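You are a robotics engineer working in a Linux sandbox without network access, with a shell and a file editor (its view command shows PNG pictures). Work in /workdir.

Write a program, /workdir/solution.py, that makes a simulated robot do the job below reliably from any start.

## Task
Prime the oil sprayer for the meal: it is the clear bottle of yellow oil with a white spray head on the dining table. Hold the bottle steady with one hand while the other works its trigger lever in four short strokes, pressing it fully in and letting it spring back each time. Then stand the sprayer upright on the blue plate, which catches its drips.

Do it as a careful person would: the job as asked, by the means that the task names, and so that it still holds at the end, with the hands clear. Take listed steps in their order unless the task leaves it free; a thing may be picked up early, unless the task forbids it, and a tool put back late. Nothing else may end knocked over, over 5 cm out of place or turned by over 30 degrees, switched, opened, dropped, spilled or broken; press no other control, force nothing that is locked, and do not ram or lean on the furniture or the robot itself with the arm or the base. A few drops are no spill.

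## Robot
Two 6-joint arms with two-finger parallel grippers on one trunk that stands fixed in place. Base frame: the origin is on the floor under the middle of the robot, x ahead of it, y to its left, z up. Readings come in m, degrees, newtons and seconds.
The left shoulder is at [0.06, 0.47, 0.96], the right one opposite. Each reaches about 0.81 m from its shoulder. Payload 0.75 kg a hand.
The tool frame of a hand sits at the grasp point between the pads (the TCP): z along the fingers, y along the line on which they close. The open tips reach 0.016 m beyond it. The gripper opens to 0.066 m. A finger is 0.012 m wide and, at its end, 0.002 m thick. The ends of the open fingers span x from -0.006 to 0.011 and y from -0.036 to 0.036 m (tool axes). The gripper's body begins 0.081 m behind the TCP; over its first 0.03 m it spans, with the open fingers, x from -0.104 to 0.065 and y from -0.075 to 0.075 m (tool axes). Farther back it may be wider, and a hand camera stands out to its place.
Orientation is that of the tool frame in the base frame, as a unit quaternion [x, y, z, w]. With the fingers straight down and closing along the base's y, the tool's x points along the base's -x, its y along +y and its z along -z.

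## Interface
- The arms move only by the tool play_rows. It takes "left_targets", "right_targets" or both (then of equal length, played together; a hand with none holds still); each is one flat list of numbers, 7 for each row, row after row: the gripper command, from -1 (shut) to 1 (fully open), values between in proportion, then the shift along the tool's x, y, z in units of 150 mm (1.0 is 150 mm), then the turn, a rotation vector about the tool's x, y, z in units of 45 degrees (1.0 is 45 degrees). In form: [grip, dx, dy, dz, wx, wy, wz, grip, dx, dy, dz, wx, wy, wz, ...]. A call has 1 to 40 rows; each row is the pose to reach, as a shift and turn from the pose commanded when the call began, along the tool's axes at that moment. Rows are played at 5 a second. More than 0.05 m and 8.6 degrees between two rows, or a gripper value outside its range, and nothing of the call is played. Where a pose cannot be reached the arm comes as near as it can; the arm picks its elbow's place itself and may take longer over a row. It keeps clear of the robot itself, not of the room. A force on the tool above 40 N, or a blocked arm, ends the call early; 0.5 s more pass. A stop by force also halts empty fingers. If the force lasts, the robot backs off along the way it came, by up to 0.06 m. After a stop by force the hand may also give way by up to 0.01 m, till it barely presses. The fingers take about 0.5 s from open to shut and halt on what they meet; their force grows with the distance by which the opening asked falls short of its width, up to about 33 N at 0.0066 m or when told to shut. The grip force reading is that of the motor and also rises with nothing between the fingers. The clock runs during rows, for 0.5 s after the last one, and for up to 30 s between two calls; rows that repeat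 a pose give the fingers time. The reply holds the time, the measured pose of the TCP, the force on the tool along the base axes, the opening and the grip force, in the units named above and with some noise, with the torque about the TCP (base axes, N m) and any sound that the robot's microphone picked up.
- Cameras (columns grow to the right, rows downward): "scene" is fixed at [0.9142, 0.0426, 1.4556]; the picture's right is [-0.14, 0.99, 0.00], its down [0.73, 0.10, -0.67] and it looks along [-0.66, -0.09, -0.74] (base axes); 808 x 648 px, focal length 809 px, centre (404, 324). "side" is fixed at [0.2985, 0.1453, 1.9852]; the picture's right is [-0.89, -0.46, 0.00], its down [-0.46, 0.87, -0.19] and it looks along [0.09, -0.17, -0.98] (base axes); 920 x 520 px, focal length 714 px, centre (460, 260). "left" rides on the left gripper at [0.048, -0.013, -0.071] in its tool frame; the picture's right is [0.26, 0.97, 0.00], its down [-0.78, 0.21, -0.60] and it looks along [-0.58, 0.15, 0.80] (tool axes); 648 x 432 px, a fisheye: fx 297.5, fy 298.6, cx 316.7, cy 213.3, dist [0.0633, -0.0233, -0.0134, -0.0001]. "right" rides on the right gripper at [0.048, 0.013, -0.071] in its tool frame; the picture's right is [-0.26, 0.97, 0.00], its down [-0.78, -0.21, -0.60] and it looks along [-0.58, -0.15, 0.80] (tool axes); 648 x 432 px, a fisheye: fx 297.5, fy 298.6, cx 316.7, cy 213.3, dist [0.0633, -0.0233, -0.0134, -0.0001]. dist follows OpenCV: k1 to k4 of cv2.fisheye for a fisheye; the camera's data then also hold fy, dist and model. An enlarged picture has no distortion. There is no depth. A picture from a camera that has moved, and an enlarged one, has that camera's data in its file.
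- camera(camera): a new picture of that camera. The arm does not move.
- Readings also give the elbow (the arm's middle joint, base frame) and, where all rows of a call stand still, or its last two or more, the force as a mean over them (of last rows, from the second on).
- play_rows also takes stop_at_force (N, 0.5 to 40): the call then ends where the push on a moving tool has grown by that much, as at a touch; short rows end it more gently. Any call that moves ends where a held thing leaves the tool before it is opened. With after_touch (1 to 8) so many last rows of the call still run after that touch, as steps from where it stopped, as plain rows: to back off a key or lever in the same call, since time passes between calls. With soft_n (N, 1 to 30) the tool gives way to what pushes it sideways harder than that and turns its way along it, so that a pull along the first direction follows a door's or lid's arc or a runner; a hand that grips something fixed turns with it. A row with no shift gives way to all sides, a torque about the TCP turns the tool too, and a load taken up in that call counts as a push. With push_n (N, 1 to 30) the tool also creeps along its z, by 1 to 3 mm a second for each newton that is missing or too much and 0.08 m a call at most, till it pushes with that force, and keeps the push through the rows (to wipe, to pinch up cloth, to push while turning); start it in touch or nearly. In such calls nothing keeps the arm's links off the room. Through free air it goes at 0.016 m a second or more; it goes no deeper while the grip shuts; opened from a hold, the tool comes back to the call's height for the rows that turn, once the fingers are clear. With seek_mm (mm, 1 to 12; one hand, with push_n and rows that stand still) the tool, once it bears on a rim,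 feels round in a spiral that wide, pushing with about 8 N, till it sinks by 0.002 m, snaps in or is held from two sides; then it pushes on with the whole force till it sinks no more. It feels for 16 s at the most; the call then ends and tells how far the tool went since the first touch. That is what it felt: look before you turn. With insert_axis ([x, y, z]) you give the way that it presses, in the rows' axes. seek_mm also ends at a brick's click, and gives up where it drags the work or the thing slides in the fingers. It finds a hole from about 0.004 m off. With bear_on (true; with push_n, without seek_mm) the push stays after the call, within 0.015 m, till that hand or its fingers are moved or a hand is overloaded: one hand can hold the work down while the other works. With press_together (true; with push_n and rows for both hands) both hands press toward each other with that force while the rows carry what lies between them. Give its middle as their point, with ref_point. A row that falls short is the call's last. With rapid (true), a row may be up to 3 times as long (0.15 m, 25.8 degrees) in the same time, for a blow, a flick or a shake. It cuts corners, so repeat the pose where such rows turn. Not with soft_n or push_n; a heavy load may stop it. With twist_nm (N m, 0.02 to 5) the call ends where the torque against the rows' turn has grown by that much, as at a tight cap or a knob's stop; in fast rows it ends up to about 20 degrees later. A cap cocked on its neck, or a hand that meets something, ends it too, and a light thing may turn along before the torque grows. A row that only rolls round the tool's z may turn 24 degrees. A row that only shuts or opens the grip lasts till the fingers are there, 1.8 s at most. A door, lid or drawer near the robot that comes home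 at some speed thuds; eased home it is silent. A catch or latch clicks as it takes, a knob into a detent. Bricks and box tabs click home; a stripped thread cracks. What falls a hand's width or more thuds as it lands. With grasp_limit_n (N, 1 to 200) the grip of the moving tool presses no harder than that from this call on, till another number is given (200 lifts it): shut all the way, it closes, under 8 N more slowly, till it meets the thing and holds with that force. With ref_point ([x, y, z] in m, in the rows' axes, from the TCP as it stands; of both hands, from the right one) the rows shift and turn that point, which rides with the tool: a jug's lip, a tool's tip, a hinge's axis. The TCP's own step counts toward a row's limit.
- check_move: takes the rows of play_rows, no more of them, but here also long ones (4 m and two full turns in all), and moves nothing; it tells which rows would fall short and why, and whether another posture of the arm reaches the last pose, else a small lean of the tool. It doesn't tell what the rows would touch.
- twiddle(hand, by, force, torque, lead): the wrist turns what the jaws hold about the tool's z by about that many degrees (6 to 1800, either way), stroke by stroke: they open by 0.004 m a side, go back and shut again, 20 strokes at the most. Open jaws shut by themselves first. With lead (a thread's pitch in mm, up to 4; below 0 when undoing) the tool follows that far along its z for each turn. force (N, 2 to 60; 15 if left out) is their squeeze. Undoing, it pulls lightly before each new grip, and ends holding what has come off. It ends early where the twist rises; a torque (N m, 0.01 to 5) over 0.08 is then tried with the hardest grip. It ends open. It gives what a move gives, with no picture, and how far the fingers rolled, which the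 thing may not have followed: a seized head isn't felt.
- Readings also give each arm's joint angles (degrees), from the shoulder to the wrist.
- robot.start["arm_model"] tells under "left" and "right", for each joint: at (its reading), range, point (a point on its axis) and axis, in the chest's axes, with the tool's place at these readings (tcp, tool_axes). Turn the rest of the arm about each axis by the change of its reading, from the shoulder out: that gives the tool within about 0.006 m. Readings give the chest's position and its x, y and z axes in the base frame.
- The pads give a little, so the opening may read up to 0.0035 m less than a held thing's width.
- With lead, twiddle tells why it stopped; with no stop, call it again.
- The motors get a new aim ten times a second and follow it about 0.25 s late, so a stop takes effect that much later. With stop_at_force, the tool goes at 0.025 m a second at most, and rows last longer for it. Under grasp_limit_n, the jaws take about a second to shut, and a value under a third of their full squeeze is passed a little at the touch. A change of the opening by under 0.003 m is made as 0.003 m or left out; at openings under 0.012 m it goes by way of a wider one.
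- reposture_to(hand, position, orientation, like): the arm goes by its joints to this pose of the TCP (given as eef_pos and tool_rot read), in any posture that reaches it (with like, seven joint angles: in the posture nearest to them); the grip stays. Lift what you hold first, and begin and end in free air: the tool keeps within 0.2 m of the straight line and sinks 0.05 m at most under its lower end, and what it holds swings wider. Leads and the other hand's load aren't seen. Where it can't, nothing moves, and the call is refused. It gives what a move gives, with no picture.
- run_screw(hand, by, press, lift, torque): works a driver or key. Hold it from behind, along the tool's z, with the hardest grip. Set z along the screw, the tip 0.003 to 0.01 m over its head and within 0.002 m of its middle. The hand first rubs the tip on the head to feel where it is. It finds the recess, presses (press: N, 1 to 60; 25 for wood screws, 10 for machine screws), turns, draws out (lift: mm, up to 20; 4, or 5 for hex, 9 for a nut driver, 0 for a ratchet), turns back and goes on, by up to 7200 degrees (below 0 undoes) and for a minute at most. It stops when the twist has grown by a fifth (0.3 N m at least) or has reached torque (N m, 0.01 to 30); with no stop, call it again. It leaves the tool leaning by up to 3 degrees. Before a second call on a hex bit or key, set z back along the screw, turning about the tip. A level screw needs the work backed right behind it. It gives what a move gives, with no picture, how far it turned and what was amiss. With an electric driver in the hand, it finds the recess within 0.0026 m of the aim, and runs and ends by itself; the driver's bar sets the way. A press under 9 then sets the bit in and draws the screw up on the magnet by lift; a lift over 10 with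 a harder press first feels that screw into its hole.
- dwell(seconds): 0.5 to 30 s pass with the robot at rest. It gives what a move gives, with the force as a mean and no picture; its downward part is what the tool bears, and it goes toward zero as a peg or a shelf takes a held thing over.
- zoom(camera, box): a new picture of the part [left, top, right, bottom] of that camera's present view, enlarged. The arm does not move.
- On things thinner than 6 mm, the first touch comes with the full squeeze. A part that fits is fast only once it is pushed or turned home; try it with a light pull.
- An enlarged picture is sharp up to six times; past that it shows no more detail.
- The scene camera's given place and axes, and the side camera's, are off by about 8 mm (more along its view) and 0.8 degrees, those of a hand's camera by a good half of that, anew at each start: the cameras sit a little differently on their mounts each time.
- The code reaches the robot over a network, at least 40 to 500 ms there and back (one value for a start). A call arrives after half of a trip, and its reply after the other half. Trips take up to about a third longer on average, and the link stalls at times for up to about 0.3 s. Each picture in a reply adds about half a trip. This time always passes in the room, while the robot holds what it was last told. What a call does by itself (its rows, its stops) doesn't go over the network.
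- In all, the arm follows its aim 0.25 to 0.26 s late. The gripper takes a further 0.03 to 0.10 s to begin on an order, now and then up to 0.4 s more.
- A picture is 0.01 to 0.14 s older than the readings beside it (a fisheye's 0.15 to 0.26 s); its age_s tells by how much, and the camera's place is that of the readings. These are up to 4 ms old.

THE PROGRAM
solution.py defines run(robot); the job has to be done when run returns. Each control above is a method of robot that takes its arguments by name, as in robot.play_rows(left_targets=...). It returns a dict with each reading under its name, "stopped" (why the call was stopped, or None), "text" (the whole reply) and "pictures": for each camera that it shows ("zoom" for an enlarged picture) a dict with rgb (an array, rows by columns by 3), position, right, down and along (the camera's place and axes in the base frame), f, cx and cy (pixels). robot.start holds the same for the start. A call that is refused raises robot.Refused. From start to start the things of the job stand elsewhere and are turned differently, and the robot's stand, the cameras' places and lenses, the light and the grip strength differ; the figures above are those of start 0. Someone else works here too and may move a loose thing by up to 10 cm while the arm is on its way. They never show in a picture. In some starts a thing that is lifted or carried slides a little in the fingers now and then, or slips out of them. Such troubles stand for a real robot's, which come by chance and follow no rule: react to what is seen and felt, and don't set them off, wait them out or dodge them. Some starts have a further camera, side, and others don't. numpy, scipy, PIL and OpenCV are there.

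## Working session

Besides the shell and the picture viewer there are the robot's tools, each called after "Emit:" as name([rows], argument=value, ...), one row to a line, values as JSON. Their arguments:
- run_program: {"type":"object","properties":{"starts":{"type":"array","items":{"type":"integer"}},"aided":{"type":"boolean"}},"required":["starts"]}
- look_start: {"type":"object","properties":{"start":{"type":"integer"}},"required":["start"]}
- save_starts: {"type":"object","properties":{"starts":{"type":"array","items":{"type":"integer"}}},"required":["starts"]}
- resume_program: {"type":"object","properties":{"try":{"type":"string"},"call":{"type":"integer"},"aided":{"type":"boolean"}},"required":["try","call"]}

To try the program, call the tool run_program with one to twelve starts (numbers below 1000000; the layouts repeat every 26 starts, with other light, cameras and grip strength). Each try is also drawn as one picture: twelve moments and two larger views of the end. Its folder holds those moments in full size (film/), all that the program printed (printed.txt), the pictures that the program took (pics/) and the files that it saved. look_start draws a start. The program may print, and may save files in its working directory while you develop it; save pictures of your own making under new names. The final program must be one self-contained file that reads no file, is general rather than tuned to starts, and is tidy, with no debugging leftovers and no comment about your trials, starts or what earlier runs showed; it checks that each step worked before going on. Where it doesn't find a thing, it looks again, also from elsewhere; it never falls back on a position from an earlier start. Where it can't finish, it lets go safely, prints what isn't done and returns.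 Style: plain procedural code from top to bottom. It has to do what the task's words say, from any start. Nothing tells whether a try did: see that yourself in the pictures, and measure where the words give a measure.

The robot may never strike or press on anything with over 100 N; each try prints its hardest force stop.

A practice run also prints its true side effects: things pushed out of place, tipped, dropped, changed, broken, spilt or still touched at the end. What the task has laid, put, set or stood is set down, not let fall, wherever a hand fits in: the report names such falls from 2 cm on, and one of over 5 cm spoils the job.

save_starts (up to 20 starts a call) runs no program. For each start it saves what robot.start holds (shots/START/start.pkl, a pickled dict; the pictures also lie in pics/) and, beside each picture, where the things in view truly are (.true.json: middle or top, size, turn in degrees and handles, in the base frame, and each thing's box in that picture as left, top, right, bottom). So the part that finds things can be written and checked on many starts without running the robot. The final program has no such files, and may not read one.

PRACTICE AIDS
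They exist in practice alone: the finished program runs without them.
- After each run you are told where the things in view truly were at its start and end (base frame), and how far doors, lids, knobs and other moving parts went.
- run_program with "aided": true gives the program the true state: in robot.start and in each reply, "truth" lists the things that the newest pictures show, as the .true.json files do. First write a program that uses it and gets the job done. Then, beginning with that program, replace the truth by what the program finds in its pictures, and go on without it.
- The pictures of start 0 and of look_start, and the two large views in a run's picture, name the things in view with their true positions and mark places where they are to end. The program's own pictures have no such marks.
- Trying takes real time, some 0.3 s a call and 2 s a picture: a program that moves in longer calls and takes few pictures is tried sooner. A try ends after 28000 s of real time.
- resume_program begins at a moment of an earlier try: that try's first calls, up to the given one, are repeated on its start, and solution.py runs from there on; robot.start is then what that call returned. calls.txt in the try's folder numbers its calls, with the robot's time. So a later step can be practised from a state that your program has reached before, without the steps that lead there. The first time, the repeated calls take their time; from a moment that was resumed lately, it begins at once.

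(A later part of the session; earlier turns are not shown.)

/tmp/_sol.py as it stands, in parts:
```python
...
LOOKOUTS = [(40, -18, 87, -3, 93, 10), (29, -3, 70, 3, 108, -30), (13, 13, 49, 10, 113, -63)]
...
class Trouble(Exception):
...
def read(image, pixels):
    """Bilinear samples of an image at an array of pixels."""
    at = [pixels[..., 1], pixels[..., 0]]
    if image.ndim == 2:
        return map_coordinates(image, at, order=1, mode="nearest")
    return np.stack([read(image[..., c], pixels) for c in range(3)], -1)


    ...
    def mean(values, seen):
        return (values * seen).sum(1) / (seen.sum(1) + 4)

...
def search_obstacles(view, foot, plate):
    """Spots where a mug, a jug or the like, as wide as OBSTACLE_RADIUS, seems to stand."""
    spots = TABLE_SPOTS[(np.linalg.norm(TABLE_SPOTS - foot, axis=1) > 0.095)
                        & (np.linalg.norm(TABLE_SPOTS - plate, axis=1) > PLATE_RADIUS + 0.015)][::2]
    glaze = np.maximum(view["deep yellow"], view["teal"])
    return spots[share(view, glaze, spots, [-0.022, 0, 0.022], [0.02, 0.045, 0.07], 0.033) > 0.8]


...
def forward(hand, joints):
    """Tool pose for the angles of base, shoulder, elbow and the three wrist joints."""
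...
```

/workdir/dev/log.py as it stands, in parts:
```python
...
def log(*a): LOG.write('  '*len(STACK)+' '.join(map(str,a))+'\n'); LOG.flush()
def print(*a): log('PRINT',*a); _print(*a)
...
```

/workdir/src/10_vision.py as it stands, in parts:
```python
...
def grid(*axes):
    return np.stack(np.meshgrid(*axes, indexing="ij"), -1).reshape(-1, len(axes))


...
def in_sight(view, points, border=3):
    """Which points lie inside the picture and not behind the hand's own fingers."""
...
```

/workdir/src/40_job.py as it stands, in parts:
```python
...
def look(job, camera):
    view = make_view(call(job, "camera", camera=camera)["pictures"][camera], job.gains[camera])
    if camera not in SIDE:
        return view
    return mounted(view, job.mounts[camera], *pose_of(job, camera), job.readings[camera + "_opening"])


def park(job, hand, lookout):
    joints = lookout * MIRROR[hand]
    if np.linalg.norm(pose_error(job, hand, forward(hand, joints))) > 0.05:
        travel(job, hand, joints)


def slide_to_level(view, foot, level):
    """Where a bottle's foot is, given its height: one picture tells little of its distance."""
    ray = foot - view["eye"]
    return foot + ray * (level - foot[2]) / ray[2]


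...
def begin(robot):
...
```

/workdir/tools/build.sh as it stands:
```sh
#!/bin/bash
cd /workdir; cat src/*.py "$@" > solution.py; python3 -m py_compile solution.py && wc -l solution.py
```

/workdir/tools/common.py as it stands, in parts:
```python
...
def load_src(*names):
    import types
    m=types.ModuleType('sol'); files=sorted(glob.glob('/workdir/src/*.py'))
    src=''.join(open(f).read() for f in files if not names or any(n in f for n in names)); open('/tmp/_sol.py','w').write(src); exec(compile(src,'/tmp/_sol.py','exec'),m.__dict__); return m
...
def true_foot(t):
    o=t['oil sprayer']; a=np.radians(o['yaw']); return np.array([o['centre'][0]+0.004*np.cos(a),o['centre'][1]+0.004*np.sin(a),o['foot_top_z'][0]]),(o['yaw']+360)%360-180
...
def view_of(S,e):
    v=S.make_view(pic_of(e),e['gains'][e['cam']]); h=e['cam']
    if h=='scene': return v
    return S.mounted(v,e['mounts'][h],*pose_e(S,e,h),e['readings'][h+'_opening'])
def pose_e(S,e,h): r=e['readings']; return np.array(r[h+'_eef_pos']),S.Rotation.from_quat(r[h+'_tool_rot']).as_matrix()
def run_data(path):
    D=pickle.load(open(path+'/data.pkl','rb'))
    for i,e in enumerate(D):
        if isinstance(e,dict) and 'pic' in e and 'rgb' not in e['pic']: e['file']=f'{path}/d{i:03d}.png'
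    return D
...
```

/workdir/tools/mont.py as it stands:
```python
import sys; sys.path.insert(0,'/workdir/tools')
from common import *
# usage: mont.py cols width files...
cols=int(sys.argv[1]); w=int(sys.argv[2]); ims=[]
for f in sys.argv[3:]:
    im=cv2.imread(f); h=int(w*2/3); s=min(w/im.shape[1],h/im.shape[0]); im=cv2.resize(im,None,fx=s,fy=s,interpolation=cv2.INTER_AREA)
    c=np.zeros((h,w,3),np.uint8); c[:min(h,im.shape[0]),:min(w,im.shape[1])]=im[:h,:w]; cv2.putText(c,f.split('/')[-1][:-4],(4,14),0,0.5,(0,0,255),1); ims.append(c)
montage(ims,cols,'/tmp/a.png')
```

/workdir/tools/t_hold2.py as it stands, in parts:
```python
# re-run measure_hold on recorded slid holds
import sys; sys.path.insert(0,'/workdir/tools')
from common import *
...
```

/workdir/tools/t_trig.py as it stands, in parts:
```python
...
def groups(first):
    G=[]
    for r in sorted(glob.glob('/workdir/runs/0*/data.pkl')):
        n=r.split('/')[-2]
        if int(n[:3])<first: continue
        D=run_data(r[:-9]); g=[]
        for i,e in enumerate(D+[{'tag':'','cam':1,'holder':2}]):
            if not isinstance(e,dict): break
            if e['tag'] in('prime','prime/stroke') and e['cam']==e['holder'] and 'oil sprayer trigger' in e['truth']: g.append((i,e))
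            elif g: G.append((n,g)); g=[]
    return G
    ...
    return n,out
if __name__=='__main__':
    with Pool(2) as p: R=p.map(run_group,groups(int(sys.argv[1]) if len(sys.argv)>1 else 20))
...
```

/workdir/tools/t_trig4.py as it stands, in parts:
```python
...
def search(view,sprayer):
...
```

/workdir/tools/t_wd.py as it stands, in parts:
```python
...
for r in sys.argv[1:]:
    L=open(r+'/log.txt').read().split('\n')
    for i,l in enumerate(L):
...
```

View /workdir/runs/050_start127/film.png

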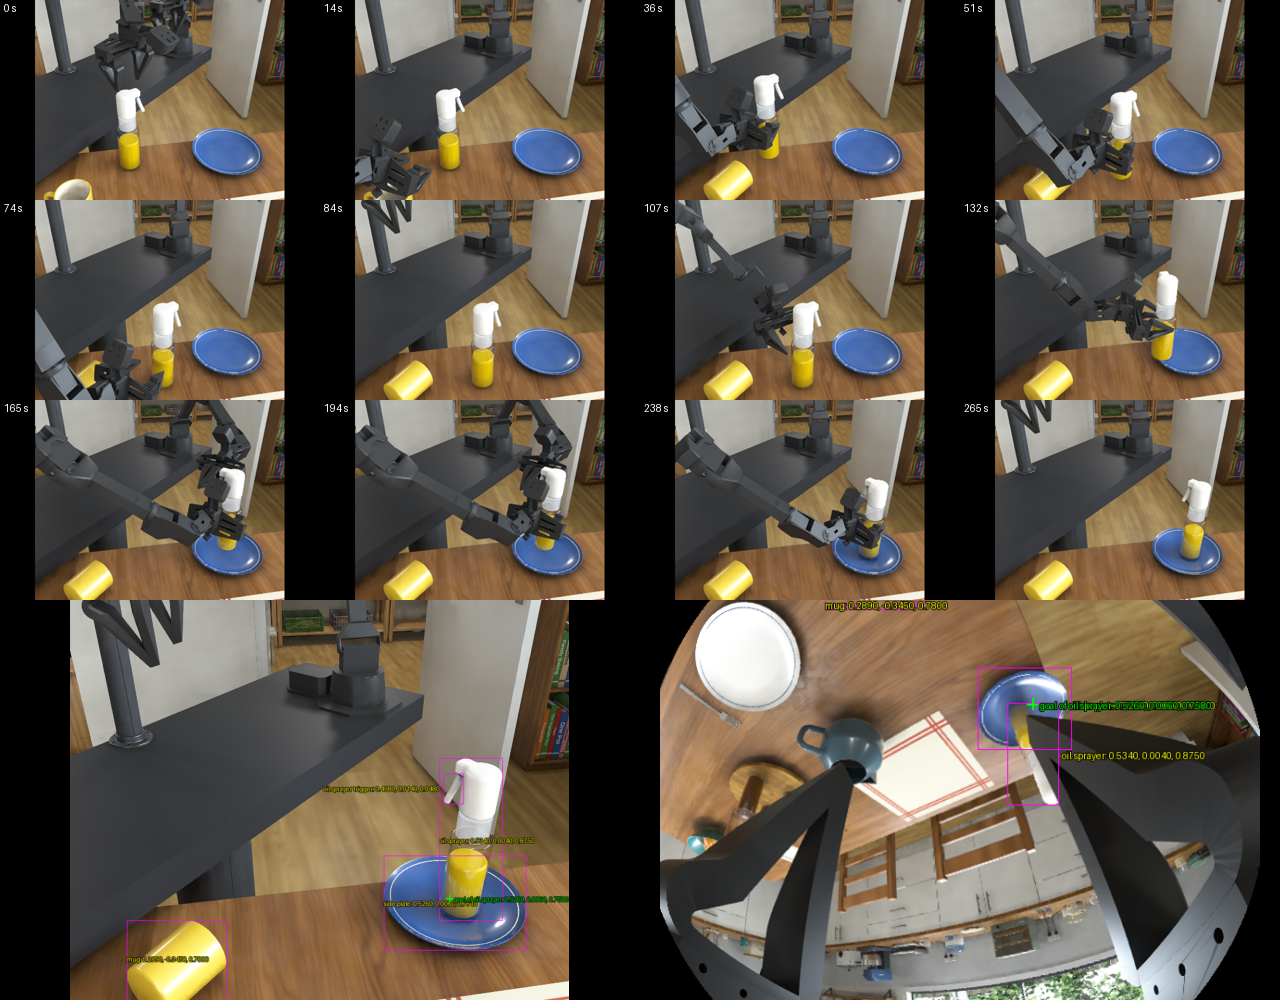

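```bash
cd /workdir; sed -n '/^def search_plate/,$p' src/10_vision.py; sed -n '/^def make_view/,/^def project/p' src/10_vision.py; ls tools; python tools/mont.py 3 600 runs/050_start127/d00[0-2].png
```

```text
def search_plate(view):
    """The middle of the blue plate, at the table's height, or None if too little of it shows to tell.

    It is the disc that covers most blue and least wood; what hides it or shines on it counts for nothing.
    """
    step = 0.003
    ahead, across = np.arange(0.15, 0.95, step), span(PLATE_RADIUS, step)
    spots = grid(ahead, span(0.6, step), [TABLE + PLATE_RIM])
    evidence = read(view["blue"] - view["wood"], project(view, spots)) * in_sight(view, spots)
    disc = np.hypot(across, across[:, None]) < PLATE_RADIUS
    scores = cv2.filter2D(evidence.reshape(len(ahead), -1), -1, disc / disc.sum(), borderType=cv2.BORDER_CONSTANT)
    best = spots[scores.ravel() > scores.max() - 0.012]
    return on_table(best.mean(0)) if scores.max() > 0.25 and np.ptp(best, axis=0).max() < 0.03 else None


def search_obstacles(view, foot, plate):
    """Spots where a mug, a jug or the like, as wide as OBSTACLE_RADIUS, seems to stand."""
    spots = TABLE_SPOTS[(np.linalg.norm(TABLE_SPOTS - foot, axis=1) > 0.095)
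                        & (np.linalg.norm(TABLE_SPOTS - plate, axis=1) > PLATE_RADIUS + 0.015)][::2]
    glaze = np.maximum(view["deep yellow"], view["teal"])
    return spots[share(view, glaze, spots, [-0.022, 0, 0.022], [0.02, 0.045, 0.07], 0.033) > 0.8]


def search_room(views, foot, plate):
    """Spots near the plate that have nothing but it, the sprayer and the table's reddish wood all round them.

    The table's legs are of that wood too, so no spot lies much nearer to the robot than those two things.
    """
    spots = plate + grid(span(0.25, 0.025), span(0.25, 0.025), [0])
    spots = spots[(np.linalg.norm(spots - plate, axis=1) < 0.26) & (spots[:, 0] > min(foot[0], plate[0]) - 0.03)]
    points = spots[:, None] + [r * heading(a) for r in (0.04, 0.08) for a in range(0, 360, 15)]
    bare = np.any([(read(view["wood"], project(view, points)) > 0.5) & in_sight(view, points) for view in views], axis=0)
    bare |= (np.linalg.norm(points - foot, axis=2) < 0.05) | (np.linalg.norm(points - plate, axis=2) < PLATE_RADIUS + 0.02)
    return spots[bare.mean(1) > 0.96]
def make_view(picture, gains):
    """A picture's camera model together with the colour maps that the fits work on."""
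    rgb = cv2.GaussianBlur((picture["rgb"] * gains / 255).astype(np.float32), (0, 0), 0.9)
    red, green, blue = cv2.split(rgb)
    yellow = (np.minimum(red, green) - blue - 0.7 * np.abs(0.9 * red - green)) / (red + 0.04)
    rgb = np.minimum(rgb, 1)
    lab = cv2.cvtColor(rgb, cv2.COLOR_RGB2Lab)
    chroma, hue = cv2.cartToPolar(*cv2.split(lab)[1:], angleInDegrees=True)
    return {"eye": np.array(picture["position"], float),
            "axes": np.array([picture["right"], picture["down"], picture["along"]], float),
            "focal": np.array([picture["f"], picture.get("fy", picture["f"])]),
            "centre": np.array([picture["cx"], picture["cy"]]),
            "dist": picture["dist"] if picture.get("model") == "fisheye" else None,
            "size": np.array(rgb.shape[1::-1]),
            "rgb": rgb,
            "lab": lab,
            "wood": 1.0 * (chroma > 10) * (hue > 40) * (hue < 74),
            "yellow": np.clip((yellow - 0.03) / 0.35, 0, 1),
            "deep yellow": np.clip((yellow - 0.28) / 0.15, 0, 1),
            "blue": np.clip(((blue - green) / (blue + 0.04) - 0.14) / 0.1, 0, 1),
            "teal": np.clip(((green - red) / (green + 0.08) - 0.14) / 0.06, 0, 1) * (blue < 1.35 * green),
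            "screens": []}


def project(view, points):
build.sh
common.py
cv.py
ed.py
hv.py
lg.sh
mk_plates.py
mk_set.py
mont.py
ov.sh
pv.py
refit.py
show.py
sk.py
st.py
t_bend.py
t_bring.py
t_brk.py
t_collar.py
t_drag.py
t_edge0.py
t_edge1.py
t_far.py
t_first.py
t_fit.py
t_force.py
t_force2.py
t_fuse.py
t_ghost.py
t_hold.py
t_hold2.py
t_lean.py
t_near.py
t_noz.py
t_nozzle.py
t_plan.py
t_plate.py
t_plate2.py
t_rel.py
t_rod.py
t_rod2.py
t_room.py
t_search.py
t_slip.py
t_station.py
t_survey.py
t_trig.py
t_trig2.py
t_trig3.py
t_trig4.py
t_trig5.py
t_wd.py
t_z.py
tv.py
tz.py
```

View /tmp/a.png

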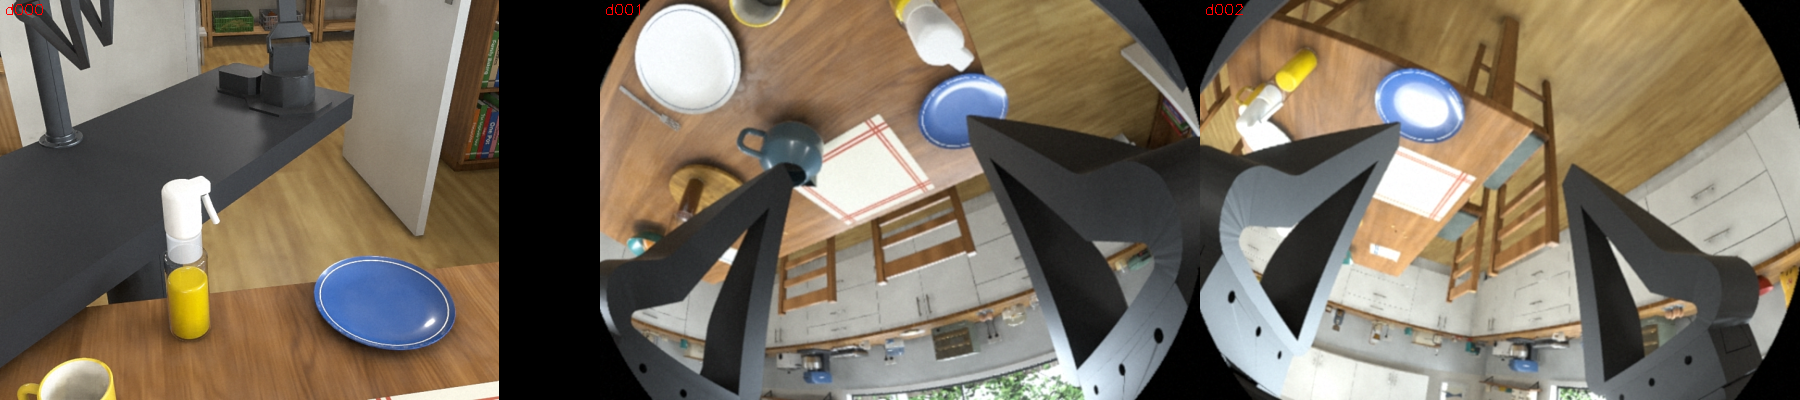

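```bash
cd /workdir; export OMP_NUM_THREADS=1 OPENBLAS_NUM_THREADS=1; sed -n '/^def share/,/^def search_plate/p' src/10_vision.py | head -70; sed -n '/^def in_sight/,/^def /p' src/10_vision.py; grep -n "TABLE_SPOTS =" -A2 src/10_vision.py; sed -n '30,60p' tools/common.py; ls runs | cut -c1-3 | uniq -c | tail -18 | tr '\n' ' '; du -sh runs; df -h /workdir | tail -1
```

```text
def share(view, image, spots, sideways, heights, nearer=0.0):
    """For each spot on the table, the mean of an image over a panel that stands there facing the camera."""
    across = unit(np.cross(UP, spots - view["eye"]))
    panel = grid(sideways, heights)
    points = (spots + nearer * np.cross(UP, across))[:, None] + panel[:, :1] * across[:, None] + panel[:, 1:] * UP
    seen = in_sight(view, points)
    return (read(image, project(view, points)) * seen).sum(1) / np.maximum(seen.sum(1), len(panel) / 2)


def search_sprayer(view, level, lean):
    """The best fit among the spots on a level that look like yellow oil under a white head, or None."""
    oil, lab = view["deep yellow"], view["lab"]
    tint = np.hypot(lab[..., 1], lab[..., 2]) / (lab[..., 0] + 1)
    white = np.clip((lab[..., 0] - 35) / 25, 0, 1) * np.clip((0.42 - tint) / 0.15, 0, 1)
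    spots = TABLE_SPOTS + (level - TABLE) * UP
    spots = spots[share(view, oil, spots, [0], [0.02, 0.07]) > 0.3]
    body = share(view, oil, spots, [-0.02, 0, 0.02], [0.01, 0.04, 0.07, 0.09])
    beside = share(view, oil, spots, [-0.035, 0.035], [0.02, 0.05, 0.08]) \
        + 0.5 * share(view, oil, spots, [-0.015, 0.015], [0.135, 0.15])
    head = share(view, white, spots, [-0.015, 0, 0.015], [0.18, 0.205, 0.23])
    scores = (body - 0.8 * beside) * (0.3 + 0.7 * head)
    fits = []
    while len(fits) < 4 and scores.max(initial=0) > 0.3:
        spot = spots[scores.argmax()]
        fits.append(fit_sprayer(view, upright(spot), 0.025, lean))
        scores[np.linalg.norm(spots - spot, axis=1) < 0.05] = 0
    fits = [fit for fit in fits if convincing(fit) and abs(fit["foot"][2] - level) < 0.06]
    return max(fits, key=merit, default=None)


# ---------------------------------------------------------------- finding the plate, the obstacles and bare table

def search_plate(view):
def in_sight(view, points, border=3):
    """Which points lie inside the picture and not behind the hand's own fingers."""
    pixels = project(view, points)
    seen = ((pixels > border) & (pixels < view["size"] - 1 - border)).all(-1)
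    if view["dist"] is not None:
        seen &= np.linalg.norm(pixels - view["centre"], axis=-1) < 305
    rays = unit(points - view["eye"])
    for normals in view["screens"]:
        seen &= (rays @ normals.T > 0.012).any(-1)
    return seen


def edge_profiles(view, points, outward, reach, cue):
61:TABLE_SPOTS = grid(np.arange(0.2, 0.9, 0.006), np.arange(-0.6, 0.55, 0.006), [TABLE])
62-ROD = cylinder(TRIGGER_RADIUS, -TRIGGER_LENGTH, 0.0, 0.0)[:72]
63-
def draw(S,view,pose,names=('oil','head','nozzle','trigger'),s=1,im=None):
    if im is None: im=cv2.resize((view['rgb'][:,:,::-1]*255).astype(np.uint8),None,fx=s,fy=s,interpolation=cv2.INTER_CUBIC)
    for n in names:
        P,_=S.placed_outline(view,pose,n)
        if len(P):
            for uv,ok in zip(S.project(view,P),S.in_sight(view,P)): cv2.circle(im,tuple(np.round(((uv+0.5)*s-0.5)*8).astype(int).tolist()),8,(0,0,255) if ok else (255,0,0),-1,cv2.LINE_AA,3)
    return im
def true_foot(t):
    o=t['oil sprayer']; a=np.radians(o['yaw']); return np.array([o['centre'][0]+0.004*np.cos(a),o['centre'][1]+0.004*np.sin(a),o['foot_top_z'][0]]),(o['yaw']+360)%360-180
def collected():
    out={}
    for f in sorted(glob.glob('/workdir/runs/00[89]_start*/data.pkl')):
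        d=pickle.load(open(f,'rb'))
        if len(d)>5: out[int(f.split('start')[1].split('/')[0])]={(e['tag'],e['cam']):e for e in d}
    return dict(sorted(out.items()))
def views_of(S,d):
    """calibrated views for one collected start"""
    gains={c:S.colour_gains(d['start',c]['pic']['rgb']) for c in('left','right','scene')}; mounts={}; V={}
    def pose(e,h): r=e['readings']; return np.array(r[h+'_eef_pos']),S.Rotation.from_quat(r[h+'_tool_rot']).as_matrix(),r[h+'_opening']
    for h in('left','right'): mounts[h]=S.calibrate_mount(S.make_view(d['start',h]['pic'],gains[h]),*pose(d['start',h],h))
    for (tag,c),e in d.items():
        v=S.make_view(e['pic'],gains[c]); V[tag,c]=v if c=='scene' else S.mounted(v,mounts[c],*pose(e,c))
    return V
def view_of(S,e):
    v=S.make_view(pic_of(e),e['gains'][e['cam']]); h=e['cam']
    if h=='scene': return v
    return S.mounted(v,e['mounts'][h],*pose_e(S,e,h),e['readings'][h+'_opening'])
def pose_e(S,e,h): r=e['readings']; return np.array(r[h+'_eef_pos']),S.Rotation.from_quat(r[h+'_tool_rot']).as_matrix()
def run_data(path):
    D=pickle.load(open(path+'/data.pkl','rb'))
    for i,e in enumerate(D):
      1 033       4 034      12 035      12 036       1 037      12 038      12 039      12 040      12 041      12 042      12 043       3 044       4 045       5 046       5 047       6 048       6 049      12 050 14G	runs
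/dev/vda        252G   18G   64G  23% /
```

```bash
cd /workdir; export OMP_NUM_THREADS=1 OPENBLAS_NUM_THREADS=1; cat > tools/t_obst.py <<'E'
# obstacle benchmark on the first survey of logged runs
import sys,re; sys.path.insert(0,'/workdir/tools')
from common import *
from multiprocessing import Pool
S=load_src(); np.set_printoptions(suppress=True,linewidth=200)
def load(r):
    D=run_data(r); txt=open(r+'/log.txt').read(); part=txt[:txt.index('<survey')+200]
    feet={int(m[1]):np.array(m[2].split(),float) for m in re.finditer(r'search_sprayer \[(\d+)\] foot \[([^\]]*)\]',part[:part.index('<survey')])}
    m=re.search(r'<survey foot \[([^\]]*)\] nz \S+ plate \[([^\]]*)\]',part); foot,plate=np.array(m[1].split(),float),np.array(m[2].split(),float)
    n=len(re.findall('search_sprayer',part[:part.index('<survey')])); V=[]
    for i in range(n):
        v=view_of(S,D[i]); v['cam']=D[i]['cam']; v['aligned']=False
        if i in feet:
            f=S.slide_to_level(v,feet[i],S.TABLE)
            if np.linalg.norm(f-foot)<0.11: v['eye']=v['eye']+foot-f; v['aligned']=True
        V.append(v)
    T={}
    for e in D[::-1]: T.update(e['truth'])
    return V,foot,plate,T
RUNS=[r for r in sorted(glob.glob('/workdir/runs/0*')) if int(r.split('/')[-1][:3]) in (35,36,38,39,40,41,42,43,47,48,49,50) and os.path.exists(r+'/data.pkl')]
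def one(r):
    V,foot,plate,T=load(r)
    O=np.concatenate([S.search_obstacles(v,foot,plate) for v in V if v['aligned']]) if OLD else S.search_obstacles(V,foot,plate)
    off=foot-true_foot(T)[0]; line=f"{r.split('/')[-1]:13s} L{int(r.split('start')[1])%26:2d} {''.join(v['cam'][0].upper() if v['aligned'] else v['cam'][0] for v in V)} n{len(O):3d}"; rest=np.ones(len(O),bool); bad=False
    for name in ('mug','tea jug'):
        if name in T:
            c=np.array(T[name]['centre'])+off; d=np.linalg.norm((O-c)[:,:2],axis=1); far=np.linalg.norm((c-foot)[:2]); rest&=d>0.07
            line+=f" | {name} at {far:.2f} miss {d.min(initial=9)*1e3:4.0f} spread {d[d<.07].max(initial=0)*1e3:.0f}"; bad|=d.min(initial=9)>0.025 and far<0.33
    G=O[rest]; near=np.minimum(np.linalg.norm(G-foot,axis=1),np.linalg.norm(G-plate,axis=1))<0.27
    if near.any(): line+=f" | GHOST {near.sum()} {G[near].mean(0)[:2].round(2)} foot {foot[:2].round(2)}"
    return line+(' MISSED' if bad else '')
OLD='-o' in sys.argv
if __name__=='__main__':
    with Pool(2) as p: L=p.map(one,RUNS)
    open('/tmp/obst.txt','w').write('\n'.join(L)); print('\n'.join(sorted((l for l in L if 'MISSED' in l or 'GHOST' in l),key=lambda l:l[14:18]))); print(len(L),sum('MISSED' in l for l in L),sum('GHOST' in l for l in L))
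E
time python tools/t_obst.py -o
```

```text
043_start105  L 1 SrL n130 | mug at 0.20 miss    4 spread 44 | tea jug at 0.35 miss    3 spread 70 | GHOST 2 [ 0.28 -0.28] foot [ 0.34 -0.21]
035_start2    L 2 SRl n 36 | mug at 0.17 miss    5 spread 38 | tea jug at 0.26 miss  296 spread 0 MISSED
039_start54   L 2 SRl n 33 | mug at 0.17 miss    6 spread 44 | tea jug at 0.26 miss  119 spread 0 MISSED
043_start106  L 2 SRl n 30 | mug at 0.17 miss    4 spread 43 | tea jug at 0.26 miss  291 spread 0 MISSED
035_start3    L 3 SRl n123 | mug at 0.13 miss    4 spread 47 | tea jug at 0.23 miss    6 spread 67 | GHOST 16 [ 0.88 -0.12] foot [ 0.64 -0.18]
038_start29   L 3 SRl n 47 | mug at 0.13 miss   14 spread 46 | tea jug at 0.23 miss    4 spread 70 | GHOST 4 [ 0.85 -0.11] foot [ 0.63 -0.16]
040_start55   L 3 SRl n 39 | mug at 0.13 miss    4 spread 38 | tea jug at 0.23 miss   68 spread 68 MISSED
042_start55   L 3 SRl n 37 | mug at 0.13 miss    3 spread 42 | tea jug at 0.23 miss   71 spread 0 MISSED
050_start133  L 3 SRl n 38 | mug at 0.13 miss    7 spread 48 | tea jug at 0.23 miss   70 spread 70 MISSED
035_start4    L 4 SRl n 26 | mug at 0.26 miss    9 spread 46 | tea jug at 0.29 miss  161 spread 0 MISSED
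038_start30   L 4 SRl n 32 | mug at 0.26 miss    3 spread 35 | tea jug at 0.29 miss  300 spread 0 MISSED
040_start56   L 4 SRl n 28 | mug at 0.26 miss    5 spread 40 | tea jug at 0.29 miss  294 spread 0 MISSED
042_start56   L 4 SRl n 25 | mug at 0.26 miss    5 spread 37 | tea jug at 0.29 miss  299 spread 0 MISSED
050_start134  L 4 SRl n 25 | mug at 0.26 miss    2 spread 37 | tea jug at 0.29 miss  301 spread 0 MISSED
038_start31   L 5 SRl n 32 | mug at 0.15 miss    5 spread 40 | tea jug at 0.24 miss   87 spread 0 MISSED
039_start31   L 5 SRl n 33 | mug at 0.15 miss    4 spread 42 | tea jug at 0.24 miss   81 spread 0 MISSED
040_start57   L 5 SRl n 46 | mug at 0.15 miss    1 spread 48 | tea jug at 0.24 miss   62 spread 62 MISSED
041_start57   L 5 SRl n 46 | mug at 0.15 miss    1 spread 48 | tea jug at 0.24 miss   62 spread 62 MISSED
050_start135  L 5 SRl n 23 | mug at 0.15 miss   10 spread 42 | tea jug at 0.24 miss  294 spread 0 MISSED
035_start6    L 6 SRl n 26 | mug at 0.28 miss    1 spread 30 | tea jug at 0.27 miss   88 spread 0 MISSED
038_start32   L 6 SRl n 39 | mug at 0.28 miss    6 spread 47 | tea jug at 0.27 miss  287 spread 0 MISSED
040_start58   L 6 SRl n 14 | mug at 0.28 miss    2 spread 28 | tea jug at 0.27 miss  307 spread 0 MISSED
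041_start58   L 6 SRl n 13 | mug at 0.28 miss    2 spread 28 | tea jug at 0.27 miss  311 spread 0 MISSED
042_start58   L 6 SRl n 12 | mug at 0.28 miss    2 spread 25 | tea jug at 0.27 miss  311 spread 0 MISSED
047_start6    L 6 SRl n 25 | mug at 0.28 miss    1 spread 25 | tea jug at 0.27 miss   88 spread 0 MISSED
049_start6    L 6 SRl n 22 | mug at 0.28 miss    5 spread 35 | tea jug at 0.27 miss   89 spread 0 MISSED
038_start33   L 7 SRl n 34 | mug at 0.25 miss    2 spread 45 | tea jug at 0.27 miss  288 spread 0 MISSED
040_start59   L 7 SRl n 22 | mug at 0.25 miss   14 spread 42 | tea jug at 0.27 miss   31 spread 45 MISSED
043_start112  L 8 SRl n 26 | mug at 0.19 miss    2 spread 42 | tea jug at 0.24 miss  292 spread 0 MISSED
047_start112  L 8 SRl n 26 | mug at 0.19 miss    2 spread 42 | tea jug at 0.24 miss  292 spread 0 MISSED
049_start112  L 8 SRl n 25 | mug at 0.19 miss    2 spread 42 | tea jug at 0.24 miss  292 spread 0 MISSED
043_start113  L 9 SrL n  5 | mug at 0.27 miss  352 spread 0 | tea jug at 0.37 miss   19 spread 46 MISSED
048_start35   L 9 SrL n  7 | mug at 0.27 miss  354 spread 0 | tea jug at 0.37 miss   23 spread 66 MISSED
035_start10   L10 SRl n 18 | mug at 0.19 miss   15 spread 34 | tea jug at 0.30 miss   74 spread 0 MISSED
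040_start62   L10 SRl n 37 | mug at 0.19 miss    2 spread 35 | tea jug at 0.30 miss   25 spread 32 MISSED
043_start114  L10 SRlSRL n125 | mug at 0.19 miss    5 spread 41 | tea jug at 0.30 miss   16 spread 70 | GHOST 4 [ 0.59 -0.28] foot [ 0.54 -0.19]
038_start37   L11 SRl n 30 | mug at 0.21 miss    8 spread 42 | tea jug at 0.31 miss   72 spread 0 MISSED
039_start37   L11 SRl n 32 | mug at 0.21 miss    8 spread 42 | tea jug at 0.31 miss   72 spread 0 MISSED
040_start63   L11 SRl n 32 | mug at 0.21 miss    5 spread 46 | tea jug at 0.31 miss   72 spread 0 MISSED
042_start37   L11 SRl n 37 | mug at 0.21 miss    4 spread 46 | tea jug at 0.31 miss  112 spread 0 MISSED
035_start12   L12 SRl n 32 | mug at 0.20 miss    2 spread 49 | tea jug at 0.25 miss   96 spread 0 MISSED
042_start64   L12 SRl n 44 | mug at 0.20 miss    4 spread 53 | tea jug at 0.25 miss  146 spread 0 MISSED
035_start13   L13 SRL n 88 | mug at 0.18 miss    3 spread 70 | tea jug at 0.34 miss   12 spread 54 | GHOST 8 [ 0.59 -0.11] foot [ 0.54 -0.02]
036_start13   L13 SRL n 89 | mug at 0.18 miss    3 spread 70 | tea jug at 0.34 miss   12 spread 54 | GHOST 8 [ 0.59 -0.11] foot [ 0.54 -0.02]
047_start13   L13 SRL n 83 | mug at 0.18 miss    2 spread 70 | tea jug at 0.34 miss   16 spread 57 | GHOST 5 [ 0.59 -0.12] foot [ 0.54 -0.02]
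048_start13   L13 SRL n 83 | mug at 0.18 miss    2 spread 70 | tea jug at 0.34 miss   16 spread 57 | GHOST 5 [ 0.59 -0.12] foot [ 0.54 -0.02]
049_start13   L13 SRL n 88 | mug at 0.18 miss    3 spread 70 | tea jug at 0.34 miss   12 spread 54 | GHOST 7 [ 0.59 -0.11] foot [ 0.54 -0.02]
036_start14   L14 SRl n 14 | mug at 0.18 miss   10 spread 28 | tea jug at 0.24 miss   88 spread 0 MISSED
039_start66   L14 SRl n 15 | mug at 0.18 miss    9 spread 34 | tea jug at 0.24 miss  299 spread 0 MISSED
043_start118  L14 SRl n 25 | mug at 0.18 miss    8 spread 43 | tea jug at 0.24 miss  290 spread 0 MISSED
040_start67   L15 SRl n 98 | mug at 0.23 miss    1 spread 47 | tea jug at 0.35 miss    3 spread 69 | GHOST 3 [ 0.78 -0.14] foot [ 0.52 -0.2 ]
041_start67   L15 SRl n 99 | mug at 0.23 miss    1 spread 47 | tea jug at 0.35 miss    3 spread 69 | GHOST 3 [ 0.78 -0.14] foot [ 0.52 -0.2 ]
039_start72   L20 SRL n 54 | mug at 0.28 miss    6 spread 40 | tea jug at 0.37 miss   28 spread 40 | GHOST 2 [ 0.25 -0.17] foot [ 0.34 -0.15]
036_start21   L21 SRl n 18 | mug at 0.29 miss    3 spread 34 | tea jug at 0.15 miss  303 spread 0 MISSED
041_start21   L21 SRl n 17 | mug at 0.29 miss    3 spread 34 | tea jug at 0.15 miss  303 spread 0 MISSED
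050_start125  L21 SRl n 29 | mug at 0.29 miss    3 spread 36 | tea jug at 0.15 miss   39 spread 62 | GHOST 6 [ 0.8  -0.23] foot [ 0.68 -0.13] MISSED
050_start127  L23 SrL n  0 | mug at 0.22 miss 9000 spread 0 | tea jug at 0.38 miss 9000 spread 0 MISSED
038_start50   L24 SRl n 26 | mug at 0.25 miss   12 spread 59 | tea jug at 0.31 miss   76 spread 0 MISSED
041_start76   L24 SRl n 14 | mug at 0.25 miss   16 spread 37 | tea jug at 0.31 miss   84 spread 0 MISSED
042_start102  L24 SRl n 47 | mug at 0.25 miss    2 spread 45 | tea jug at 0.31 miss   37 spread 44 MISSED
050_start129  L25 SRl n 44 | mug at 0.29 miss    8 spread 56 | tea jug at 0.31 miss   81 spread 0 MISSED
125 49 13
real	0m10.966s
user	0m19.264s
sys	0m1.408s
```

```bash
cd /workdir; export OMP_NUM_THREADS=1 OPENBLAS_NUM_THREADS=1; sed -n '/^def mounted/,/^def /p' src/10_vision.py | head -30; cat > /tmp/lo.py <<'E'
import sys; sys.path.insert(0,'/workdir/tools')
from common import *
S=load_src(); np.set_printoptions(suppress=True,linewidth=200,precision=2)
e=run_data('/workdir/runs/050_start127')[1]; v0=view_of(S,e); t0,R0=pose_e(S,e,'right')
def view(j):
    t,R=S.forward('right',np.array(j,float)); M=R@R0.T
    return dict(v0,eye=t+M@(v0['eye']-t0),axes=v0['axes']@M.T,screens=[n@M.T for n in v0['screens']]),t,R
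spots=S.grid(np.arange(0.22,0.72,0.04),np.arange(-0.52,-0.12,0.04),[0.75]); P=spots[:,None]+np.array([[0,0,0.01],[0,0,.09]])
bott=S.grid(np.arange(0.3,0.69,0.04),np.arange(-0.22,0.0,0.04),[0.75]); B=bott[:,None]+np.array([[0,0,0.0],[0,0,.12],[0,0,.24]])
def cover(j):
    v,t,R=view(j); d=spots-v['eye']; ang=np.degrees(np.arctan2(np.hypot(d[:,0],d[:,1]),-d[:,2]))
    return S.in_sight(v,P,15).all(1)&(ang>22), S.in_sight(v,B,10).all(1),t,R,v
c0=cover(S.LOOKOUTS[0])[0]
for j in S.LOOKOUTS: c,b,t,R,v=cover(j); print(j,c.mean().round(2),b.mean().round(2),t,v['eye'])
rng=np.random.default_rng(0); res=[]
for _ in range(30000):
    j=np.round([rng.uniform(20,85),rng.uniform(-25,25),rng.uniform(45,100),rng.uniform(-60,60),rng.uniform(50,112),rng.uniform(-150,150)])
    t,R=S.forward('right',j)
    if t[2]<1.13 or t[1]>-0.14 or t[0]<0.15: continue
    c,b,t,R,v=cover(j); res.append((c.mean()+(c|c0).mean()*2+0.3*b.mean(),j,c.mean(),(c|c0).mean(),b.mean(),t,v['eye'],R[:,2]))
res.sort(key=lambda r:-r[0])
for r in res[:12]: print(*[np.round(x,2) for x in r])
E
python /tmp/lo.py; python - <<'E'
import pickle
s=pickle.load(open('/workdir/shots/0/start.pkl','rb')); print([(j['range']) for j in s['arm_model']['right']['joints']] if 'joints' in s['arm_model']['right'] else s['arm_model']['right'])
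E
```

```text
def mounted(view, mount, tcp, tool, opening):
    """A hand camera's view, placed by its calibrated mount in the frame of that arm's readings."""
    screens = [np.array([tool @ normal for _, _, normal in edges])
               for edges in finger_edges(opening, mount["eye"])]
    return dict(view, eye=tcp + tool @ mount["eye"], axes=mount["axes"] @ tool.T, screens=screens)


# ---------------------------------------------------------------- finding the sprayer

def outline(cloud, eye, count):
(40, -18, 87, -3, 93, 10) 0.58 0.7 [ 0.3  -0.28  1.18] [ 0.24 -0.3   1.23]
(29, -3, 70, 3, 108, -30) 0.42 0.8 [ 0.35 -0.3   1.18] [ 0.31 -0.33  1.24]
(13, 13, 49, 10, 113, -63) 0.35 0.72 [ 0.45 -0.35  1.18] [ 0.42 -0.4   1.24]
2.89 [ 78. -16.  86. -15. 107.  66.] 0.87 0.92 0.63 [ 0.16 -0.22  1.17] [ 0.1  -0.21  1.23] [ 0.25 -0.01 -0.97]
2.78 [ 85. -18.  83. -31. 101.  99.] 0.85 0.88 0.62 [ 0.18 -0.21  1.22] [ 0.12 -0.18  1.27] [ 0.52  0.14 -0.84]
2.77 [ 70. -15.  81. -12. 102.  67.] 0.79 0.88 0.75 [ 0.2  -0.21  1.2 ] [ 0.14 -0.2   1.25] [ 0.26  0.12 -0.96]
2.77 [ 64.   2.  71.  -9. 110.  64.] 0.84 0.88 0.58 [ 0.24 -0.17  1.15] [ 0.19 -0.14  1.21] [ 0.11 -0.11 -0.99]
2.74 [ 68.  -2.  64. -15. 111.  72.] 0.82 0.87 0.6 [ 0.23 -0.18  1.21] [ 0.18 -0.15  1.26] [ 0.26  0.01 -0.96]
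2.72 [ 81. -13.  87. -14.  90.  58.] 0.65 0.89 0.95 [ 0.16 -0.15  1.16] [ 0.1  -0.16  1.21] [ 0.28  0.23 -0.93]
2.72 [ 83.  -7.  79. -26. 106. 142.] 0.76 0.9 0.53 [ 0.18 -0.17  1.18] [ 0.15 -0.12  1.23] [ 0.42 -0.05 -0.91]
2.71 [ 76. -20.  78. -21. 112.  68.] 0.85 0.85 0.5 [ 0.18 -0.26  1.23] [ 0.12 -0.24  1.28] [ 0.36  0.06 -0.93]
2.69 [ 73. -20.  89. -22.  76. 147.] 0.79 0.83 0.8 [ 0.23 -0.16  1.22] [ 0.2  -0.15  1.29] [ 0.51  0.42 -0.75]
2.69 [ 82.  -4.  51. -24. 111.  63.] 0.78 0.83 0.85 [ 0.18 -0.16  1.29] [ 0.11 -0.16  1.34] [ 0.42  0.26 -0.87]
2.69 [ 70.  -5.  80. -13. 111.  36.] 0.73 0.85 0.83 [ 0.2  -0.2   1.15] [ 0.15 -0.2   1.21] [ 0.16 -0.18 -0.97]
2.68 [ 70. -21.  91.   3.  77. 111.] 0.84 0.84 0.55 [ 0.17 -0.15  1.2 ] [ 0.13 -0.15  1.27] [ 0.14  0.53 -0.84]
{'at': [49.88, 5.29, 0.0, 80.85, 0.13, 94.54, 49.78], 'range': [[-175.0, 175.0], [-104.0, 70.0], [0.0, 0.0], [2.0, 178.0], [-175.0, 175.0], [-105.0, 126.0], [-175.0, 175.0]], 'point': [[0.06, -0.47, -0.0481], [0.06, -0.47, 0.0], [0.06, -0.47, 0.0], [0.116, -0.4035, 0.2932], [0.2446, -0.2509, 0.3067], [0.3089, -0.1746, 0.3134], [0.3079, -0.1754, 0.2086]], 'axis': [[0.0, 0.0, 1.0], [-0.7648, 0.6443, 0.0], [0.0, 0.0, 0.0], [-0.7648, 0.6443, 0.0], [0.6429, 0.763, 0.0672], [-0.7648, 0.6442, 0.0022], [-0.0094, -0.0078, -0.9999]], 'slides': [False, False, False, False, False, False, False], 'tcp': [0.3071, -0.1761, 0.1136], 'tool_axes': [[-1.0, -0.0011, 0.0087], [-0.0012, 1.0, -0.0078], [-0.0086, -0.0078, -0.9999]]}
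```

```bash
cd /workdir; cat > dev/near.py <<'E'

# ======== dev: pictures from the near lookout
def run(robot):
    TRUTH.update({t['name']:t for t in robot.start.get('truth',[])})
    job = begin(robot)
    for lookout in ((70, -12, 81, -12, 103, 67), LOOKOUTS[0]):
        for hand in ("right", "left"): park(job, hand, lookout)
        for camera in ("right", "left"): look(job, camera)
    look(job, "scene")
    pickle.dump(DATA,open('data.pkl','wb'))
E
tools/build.sh dev/log.py dev/near.py
```

```text
1610 solution.py
```

Emit:
run_program(starts=[127,113,157,172,175,176,179,159,161,169,177,173], aided=true)

```text
start 127: the program ran to its end; ended at 7 s after 9 calls; force stops 0; side effects: none; picture: runs/051_start127/film.png
truly, at the start (base frame, m): oil sprayer middle [0.318, -0.196, 0.87], turned -109.0 degrees; oil sprayer trigger middle [0.33, -0.16, 0.943], turned to -0.0 degrees (shut 0.0, open 20.0); side plate middle [0.526, 0.006, 0.761], turned -47.0 degrees; mug middle [0.322, -0.418, 0.798], turned -155.0 degrees; tea jug middle [0.653, -0.378, 0.807], turned -115.0 degrees
truly, at the end (base frame, m): oil sprayer middle [0.318, -0.196, 0.87], turned -109.0 degrees; oil sprayer trigger middle [0.33, -0.16, 0.943], turned to -0.0 degrees (shut 0.0, open 20.0); side plate middle [0.526, 0.006, 0.761], turned -47.0 degrees; mug middle [0.322, -0.418, 0.798], turned -155.0 degrees
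truly, parts that move: oil sprayer trigger turns from 0 (shut) to 20 (open) degrees: -0 at the start, -0 to -0 on the way, -0 at the end

start 113: the program ran to its end; ended at 8 s after 9 calls; force stops 0; side effects: none; picture: runs/051_start113/film.png
truly, at the start (base frame, m): oil sprayer middle [0.462, -0.06, 0.87], turned 112.0 degrees; oil sprayer trigger middle [0.475, -0.094, 0.943], turned to -0.0 degrees (shut 0.0, open 20.0); side plate middle [0.47, 0.115, 0.761], turned 3.0 degrees; mug middle [0.624, -0.267, 0.798], turned -110.0 degrees
truly, at the end (base frame, m): oil sprayer middle [0.462, -0.06, 0.87], turned 112.0 degrees; oil sprayer trigger middle [0.475, -0.094, 0.943], turned to -0.0 degrees (shut 0.0, open 20.0); side plate middle [0.47, 0.115, 0.761], turned 3.0 degrees
truly, parts that move: oil sprayer trigger turns from 0 (shut) to 20 (open) degrees: -0 at the start, -0 to -0 on the way, -0 at the end

start 157: the program ran to its end; ended at 7 s after 9 calls; force stops 0; side effects: none; picture: runs/051_start157/film.png
truly, at the start (base frame, m): oil sprayer middle [0.343, -0.22, 0.87], turned 175.0 degrees; oil sprayer trigger middle [0.38, -0.224, 0.943], turned to -0.0 degrees (shut 0.0, open 20.0); side plate middle [0.544, 0.019, 0.761], turned 130.0 degrees; mug middle [0.322, -0.418, 0.798], turned -155.0 degrees
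truly, at the end (base frame, m): oil sprayer middle [0.343, -0.22, 0.87], turned 175.0 degrees; oil sprayer trigger middle [0.38, -0.224, 0.943], turned to -0.0 degrees (shut 0.0, open 20.0); side plate middle [0.544, 0.019, 0.761], turned 130.0 degrees; mug middle [0.322, -0.418, 0.798], turned -155.0 degrees
truly, parts that move: oil sprayer trigger turns from 0 (shut) to 20 (open) degrees: -0 at the start, -0 to -0 on the way, -0 at the end

start 172: the program ran to its end; ended at 8 s after 9 calls; force stops 0; side effects: none; picture: runs/051_start172/film.png
truly, at the start (base frame, m): oil sprayer middle [0.341, -0.148, 0.87], turned -23.0 degrees; oil sprayer trigger middle [0.307, -0.134, 0.943], turned to -0.0 degrees (shut 0.0, open 20.0); side plate middle [0.52, -0.055, 0.761], turned 132.0 degrees; mug middle [0.322, -0.418, 0.798], turned -155.0 degrees; tea jug middle [0.653, -0.378, 0.807], turned -115.0 degrees; dinner plate middle [0.481, -0.58, 0.761], turned 45.0 degrees
truly, at the end (base frame, m): oil sprayer middle [0.341, -0.148, 0.87], turned -23.0 degrees; oil sprayer trigger middle [0.307, -0.134, 0.943], turned to -0.0 degrees (shut 0.0, open 20.0); side plate middle [0.52, -0.055, 0.761], turned 132.0 degrees; mug middle [0.322, -0.418, 0.798], turned -155.0 degrees
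truly, parts that move: oil sprayer trigger turns from 0 (shut) to 20 (open) degrees: -0 at the start, -0 to -0 on the way, -0 at the end

start 175: the program ran to its end; ended at 10 s after 9 calls; force stops 0; side effects: none; picture: runs/051_start175/film.png
truly, at the start (base frame, m): oil sprayer middle [0.34, -0.162, 0.87], turned -117.0 degrees; oil sprayer trigger middle [0.357, -0.128, 0.943], turned to -0.0 degrees (shut 0.0, open 20.0); side plate middle [0.552, -0.028, 0.761], turned 45.0 degrees; mug middle [0.323, -0.418, 0.798], turned -155.0 degrees; tea jug middle [0.653, -0.378, 0.807], turned -115.0 degrees
truly, at the end (base frame, m): oil sprayer middle [0.34, -0.162, 0.87], turned -117.0 degrees; oil sprayer trigger middle [0.357, -0.128, 0.943], turned to -0.0 degrees (shut 0.0, open 20.0); side plate middle [0.552, -0.028, 0.761], turned 45.0 degrees; mug middle [0.323, -0.418, 0.798], turned -155.0 degrees
truly, parts that move: oil sprayer trigger turns from 0 (shut) to 20 (open) degrees: -0 at the start, -0 to -0 on the way, -0 at the end

start 176: the program ran to its end; ended at 9 s after 9 calls; force stops 0; side effects: none; picture: runs/051_start176/film.png
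truly, at the start (base frame, m): oil sprayer middle [0.366, -0.145, 0.87], turned 93.0 degrees; oil sprayer trigger middle [0.367, -0.182, 0.943], turned to -0.0 degrees (shut 0.0, open 20.0); side plate middle [0.552, -0.028, 0.761], turned 45.0 degrees; mug middle [0.322, -0.418, 0.798], turned -155.0 degrees; tea jug middle [0.653, -0.378, 0.807], turned -115.0 degrees
truly, at the end (base frame, m): oil sprayer middle [0.366, -0.145, 0.87], turned 93.0 degrees; oil sprayer trigger middle [0.367, -0.182, 0.943], turned to -0.0 degrees (shut 0.0, open 20.0); side plate middle [0.552, -0.028, 0.761], turned 45.0 degrees; mug middle [0.322, -0.418, 0.798], turned -155.0 degrees
truly, parts that move: oil sprayer trigger turns from 0 (shut) to 20 (open) degrees: -0 at the start, -0 to -0 on the way, -0 at the end

start 179: the program ran to its end; ended at 10 s after 9 calls; force stops 0; side effects: none; picture: runs/051_start179/film.png
truly, at the start (base frame, m): oil sprayer middle [0.318, -0.196, 0.87], turned -109.0 degrees; oil sprayer trigger middle [0.33, -0.16, 0.943], turned to -0.0 degrees (shut 0.0, open 20.0); side plate middle [0.526, 0.006, 0.761], turned -47.0 degrees; mug middle [0.322, -0.418, 0.798], turned -155.0 degrees
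truly, at the end (base frame, m): oil sprayer middle [0.318, -0.196, 0.87], turned -109.0 degrees; oil sprayer trigger middle [0.33, -0.16, 0.943], turned to -0.0 degrees (shut 0.0, open 20.0); side plate middle [0.526, 0.006, 0.761], turned -47.0 degrees; mug middle [0.322, -0.418, 0.798], turned -155.0 degrees
truly, parts that move: oil sprayer trigger turns from 0 (shut) to 20 (open) degrees: -0 at the start, -0 to -0 on the way, -0 at the end

start 159: the program ran to its end; ended at 8 s after 9 calls; force stops 0; side effects: none; picture: runs/051_start159/film.png
truly, at the start (base frame, m): oil sprayer middle [0.635, -0.182, 0.87], turned -91.0 degrees; oil sprayer trigger middle [0.636, -0.144, 0.943], turned to -0.0 degrees (shut 0.0, open 20.0); side plate middle [0.494, 0.074, 0.761], turned -5.0 degrees
truly, at the end (base frame, m): oil sprayer middle [0.635, -0.182, 0.87], turned -91.0 degrees; oil sprayer trigger middle [0.636, -0.144, 0.943], turned to -0.0 degrees (shut 0.0, open 20.0); side plate middle [0.494, 0.074, 0.761], turned -5.0 degrees
truly, parts that move: oil sprayer trigger turns from 0 (shut) to 20 (open) degrees: -0 at the start, -0 to -0 on the way, -0 at the end

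start 161: the program ran to its end; ended at 11 s after 9 calls; force stops 0; side effects: none; picture: runs/051_start161/film.png
truly, at the start (base frame, m): oil sprayer middle [0.627, -0.172, 0.87], turned 152.0 degrees; oil sprayer trigger middle [0.66, -0.19, 0.943], turned to -0.0 degrees (shut 0.0, open 20.0); side plate middle [0.51, 0.12, 0.761], turned 90.0 degrees
truly, at the end (base frame, m): oil sprayer middle [0.627, -0.172, 0.87], turned 152.0 degrees; oil sprayer trigger middle [0.66, -0.19, 0.943], turned to -0.0 degrees (shut 0.0, open 20.0); side plate middle [0.51, 0.12, 0.761], turned 90.0 degrees
truly, parts that move: oil sprayer trigger turns from 0 (shut) to 20 (open) degrees: -0 at the start, -0 to -0 on the way, -0 at the end

start 169: the program ran to its end; ended at 11 s after 9 calls; force stops 0; side effects: none; picture: runs/051_start169/film.png
truly, at the start (base frame, m): oil sprayer middle [0.514, -0.03, 0.87], turned 62.0 degrees; oil sprayer trigger middle [0.497, -0.064, 0.943], turned to -0.0 degrees (shut 0.0, open 20.0); side plate middle [0.49, 0.236, 0.761], turned -7.0 degrees
truly, at the end (base frame, m): oil sprayer middle [0.514, -0.03, 0.87], turned 62.0 degrees; oil sprayer trigger middle [0.497, -0.064, 0.943], turned to -0.0 degrees (shut 0.0, open 20.0); side plate middle [0.49, 0.236, 0.761], turned -7.0 degrees
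truly, parts that move: oil sprayer trigger turns from 0 (shut) to 20 (open) degrees: -0 at the start, -0 to -0 on the way, -0 at the end

start 177: the program ran to its end; ended at 7 s after 9 calls; force stops 0; side effects: none; picture: runs/051_start177/film.png
truly, at the start (base frame, m): oil sprayer middle [0.675, -0.129, 0.87], turned -8.0 degrees; oil sprayer trigger middle [0.638, -0.125, 0.943], turned to -0.0 degrees (shut 0.0, open 20.0); side plate middle [0.508, -0.008, 0.761], turned 6.0 degrees
truly, at the end (base frame, m): oil sprayer middle [0.675, -0.129, 0.87], turned -8.0 degrees; oil sprayer trigger middle [0.638, -0.125, 0.943], turned to -0.0 degrees (shut 0.0, open 20.0); side plate middle [0.508, -0.008, 0.761], turned 6.0 degrees
truly, parts that move: oil sprayer trigger turns from 0 (shut) to 20 (open) degrees: -0 at the start, -0 to -0 on the way, -0 at the end

start 173: the program ran to its end; ended at 8 s after 9 calls; force stops 0; side effects: none; picture: runs/051_start173/film.png
truly, at the start (base frame, m): oil sprayer middle [0.526, -0.168, 0.87], turned 101.0 degrees; oil sprayer trigger middle [0.533, -0.205, 0.943], turned to -0.0 degrees (shut 0.0, open 20.0); side plate middle [0.525, 0.064, 0.761], turned 0.0 degrees
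truly, at the end (base frame, m): oil sprayer middle [0.526, -0.168, 0.87], turned 101.0 degrees; oil sprayer trigger middle [0.533, -0.205, 0.943], turned to -0.0 degrees (shut 0.0, open 20.0); side plate middle [0.525, 0.064, 0.761], turned 0.0 degrees
truly, parts that move: oil sprayer trigger turns from 0 (shut) to 20 (open) degrees: -0 at the start, -0 to -0 on the way, -0 at the end
```

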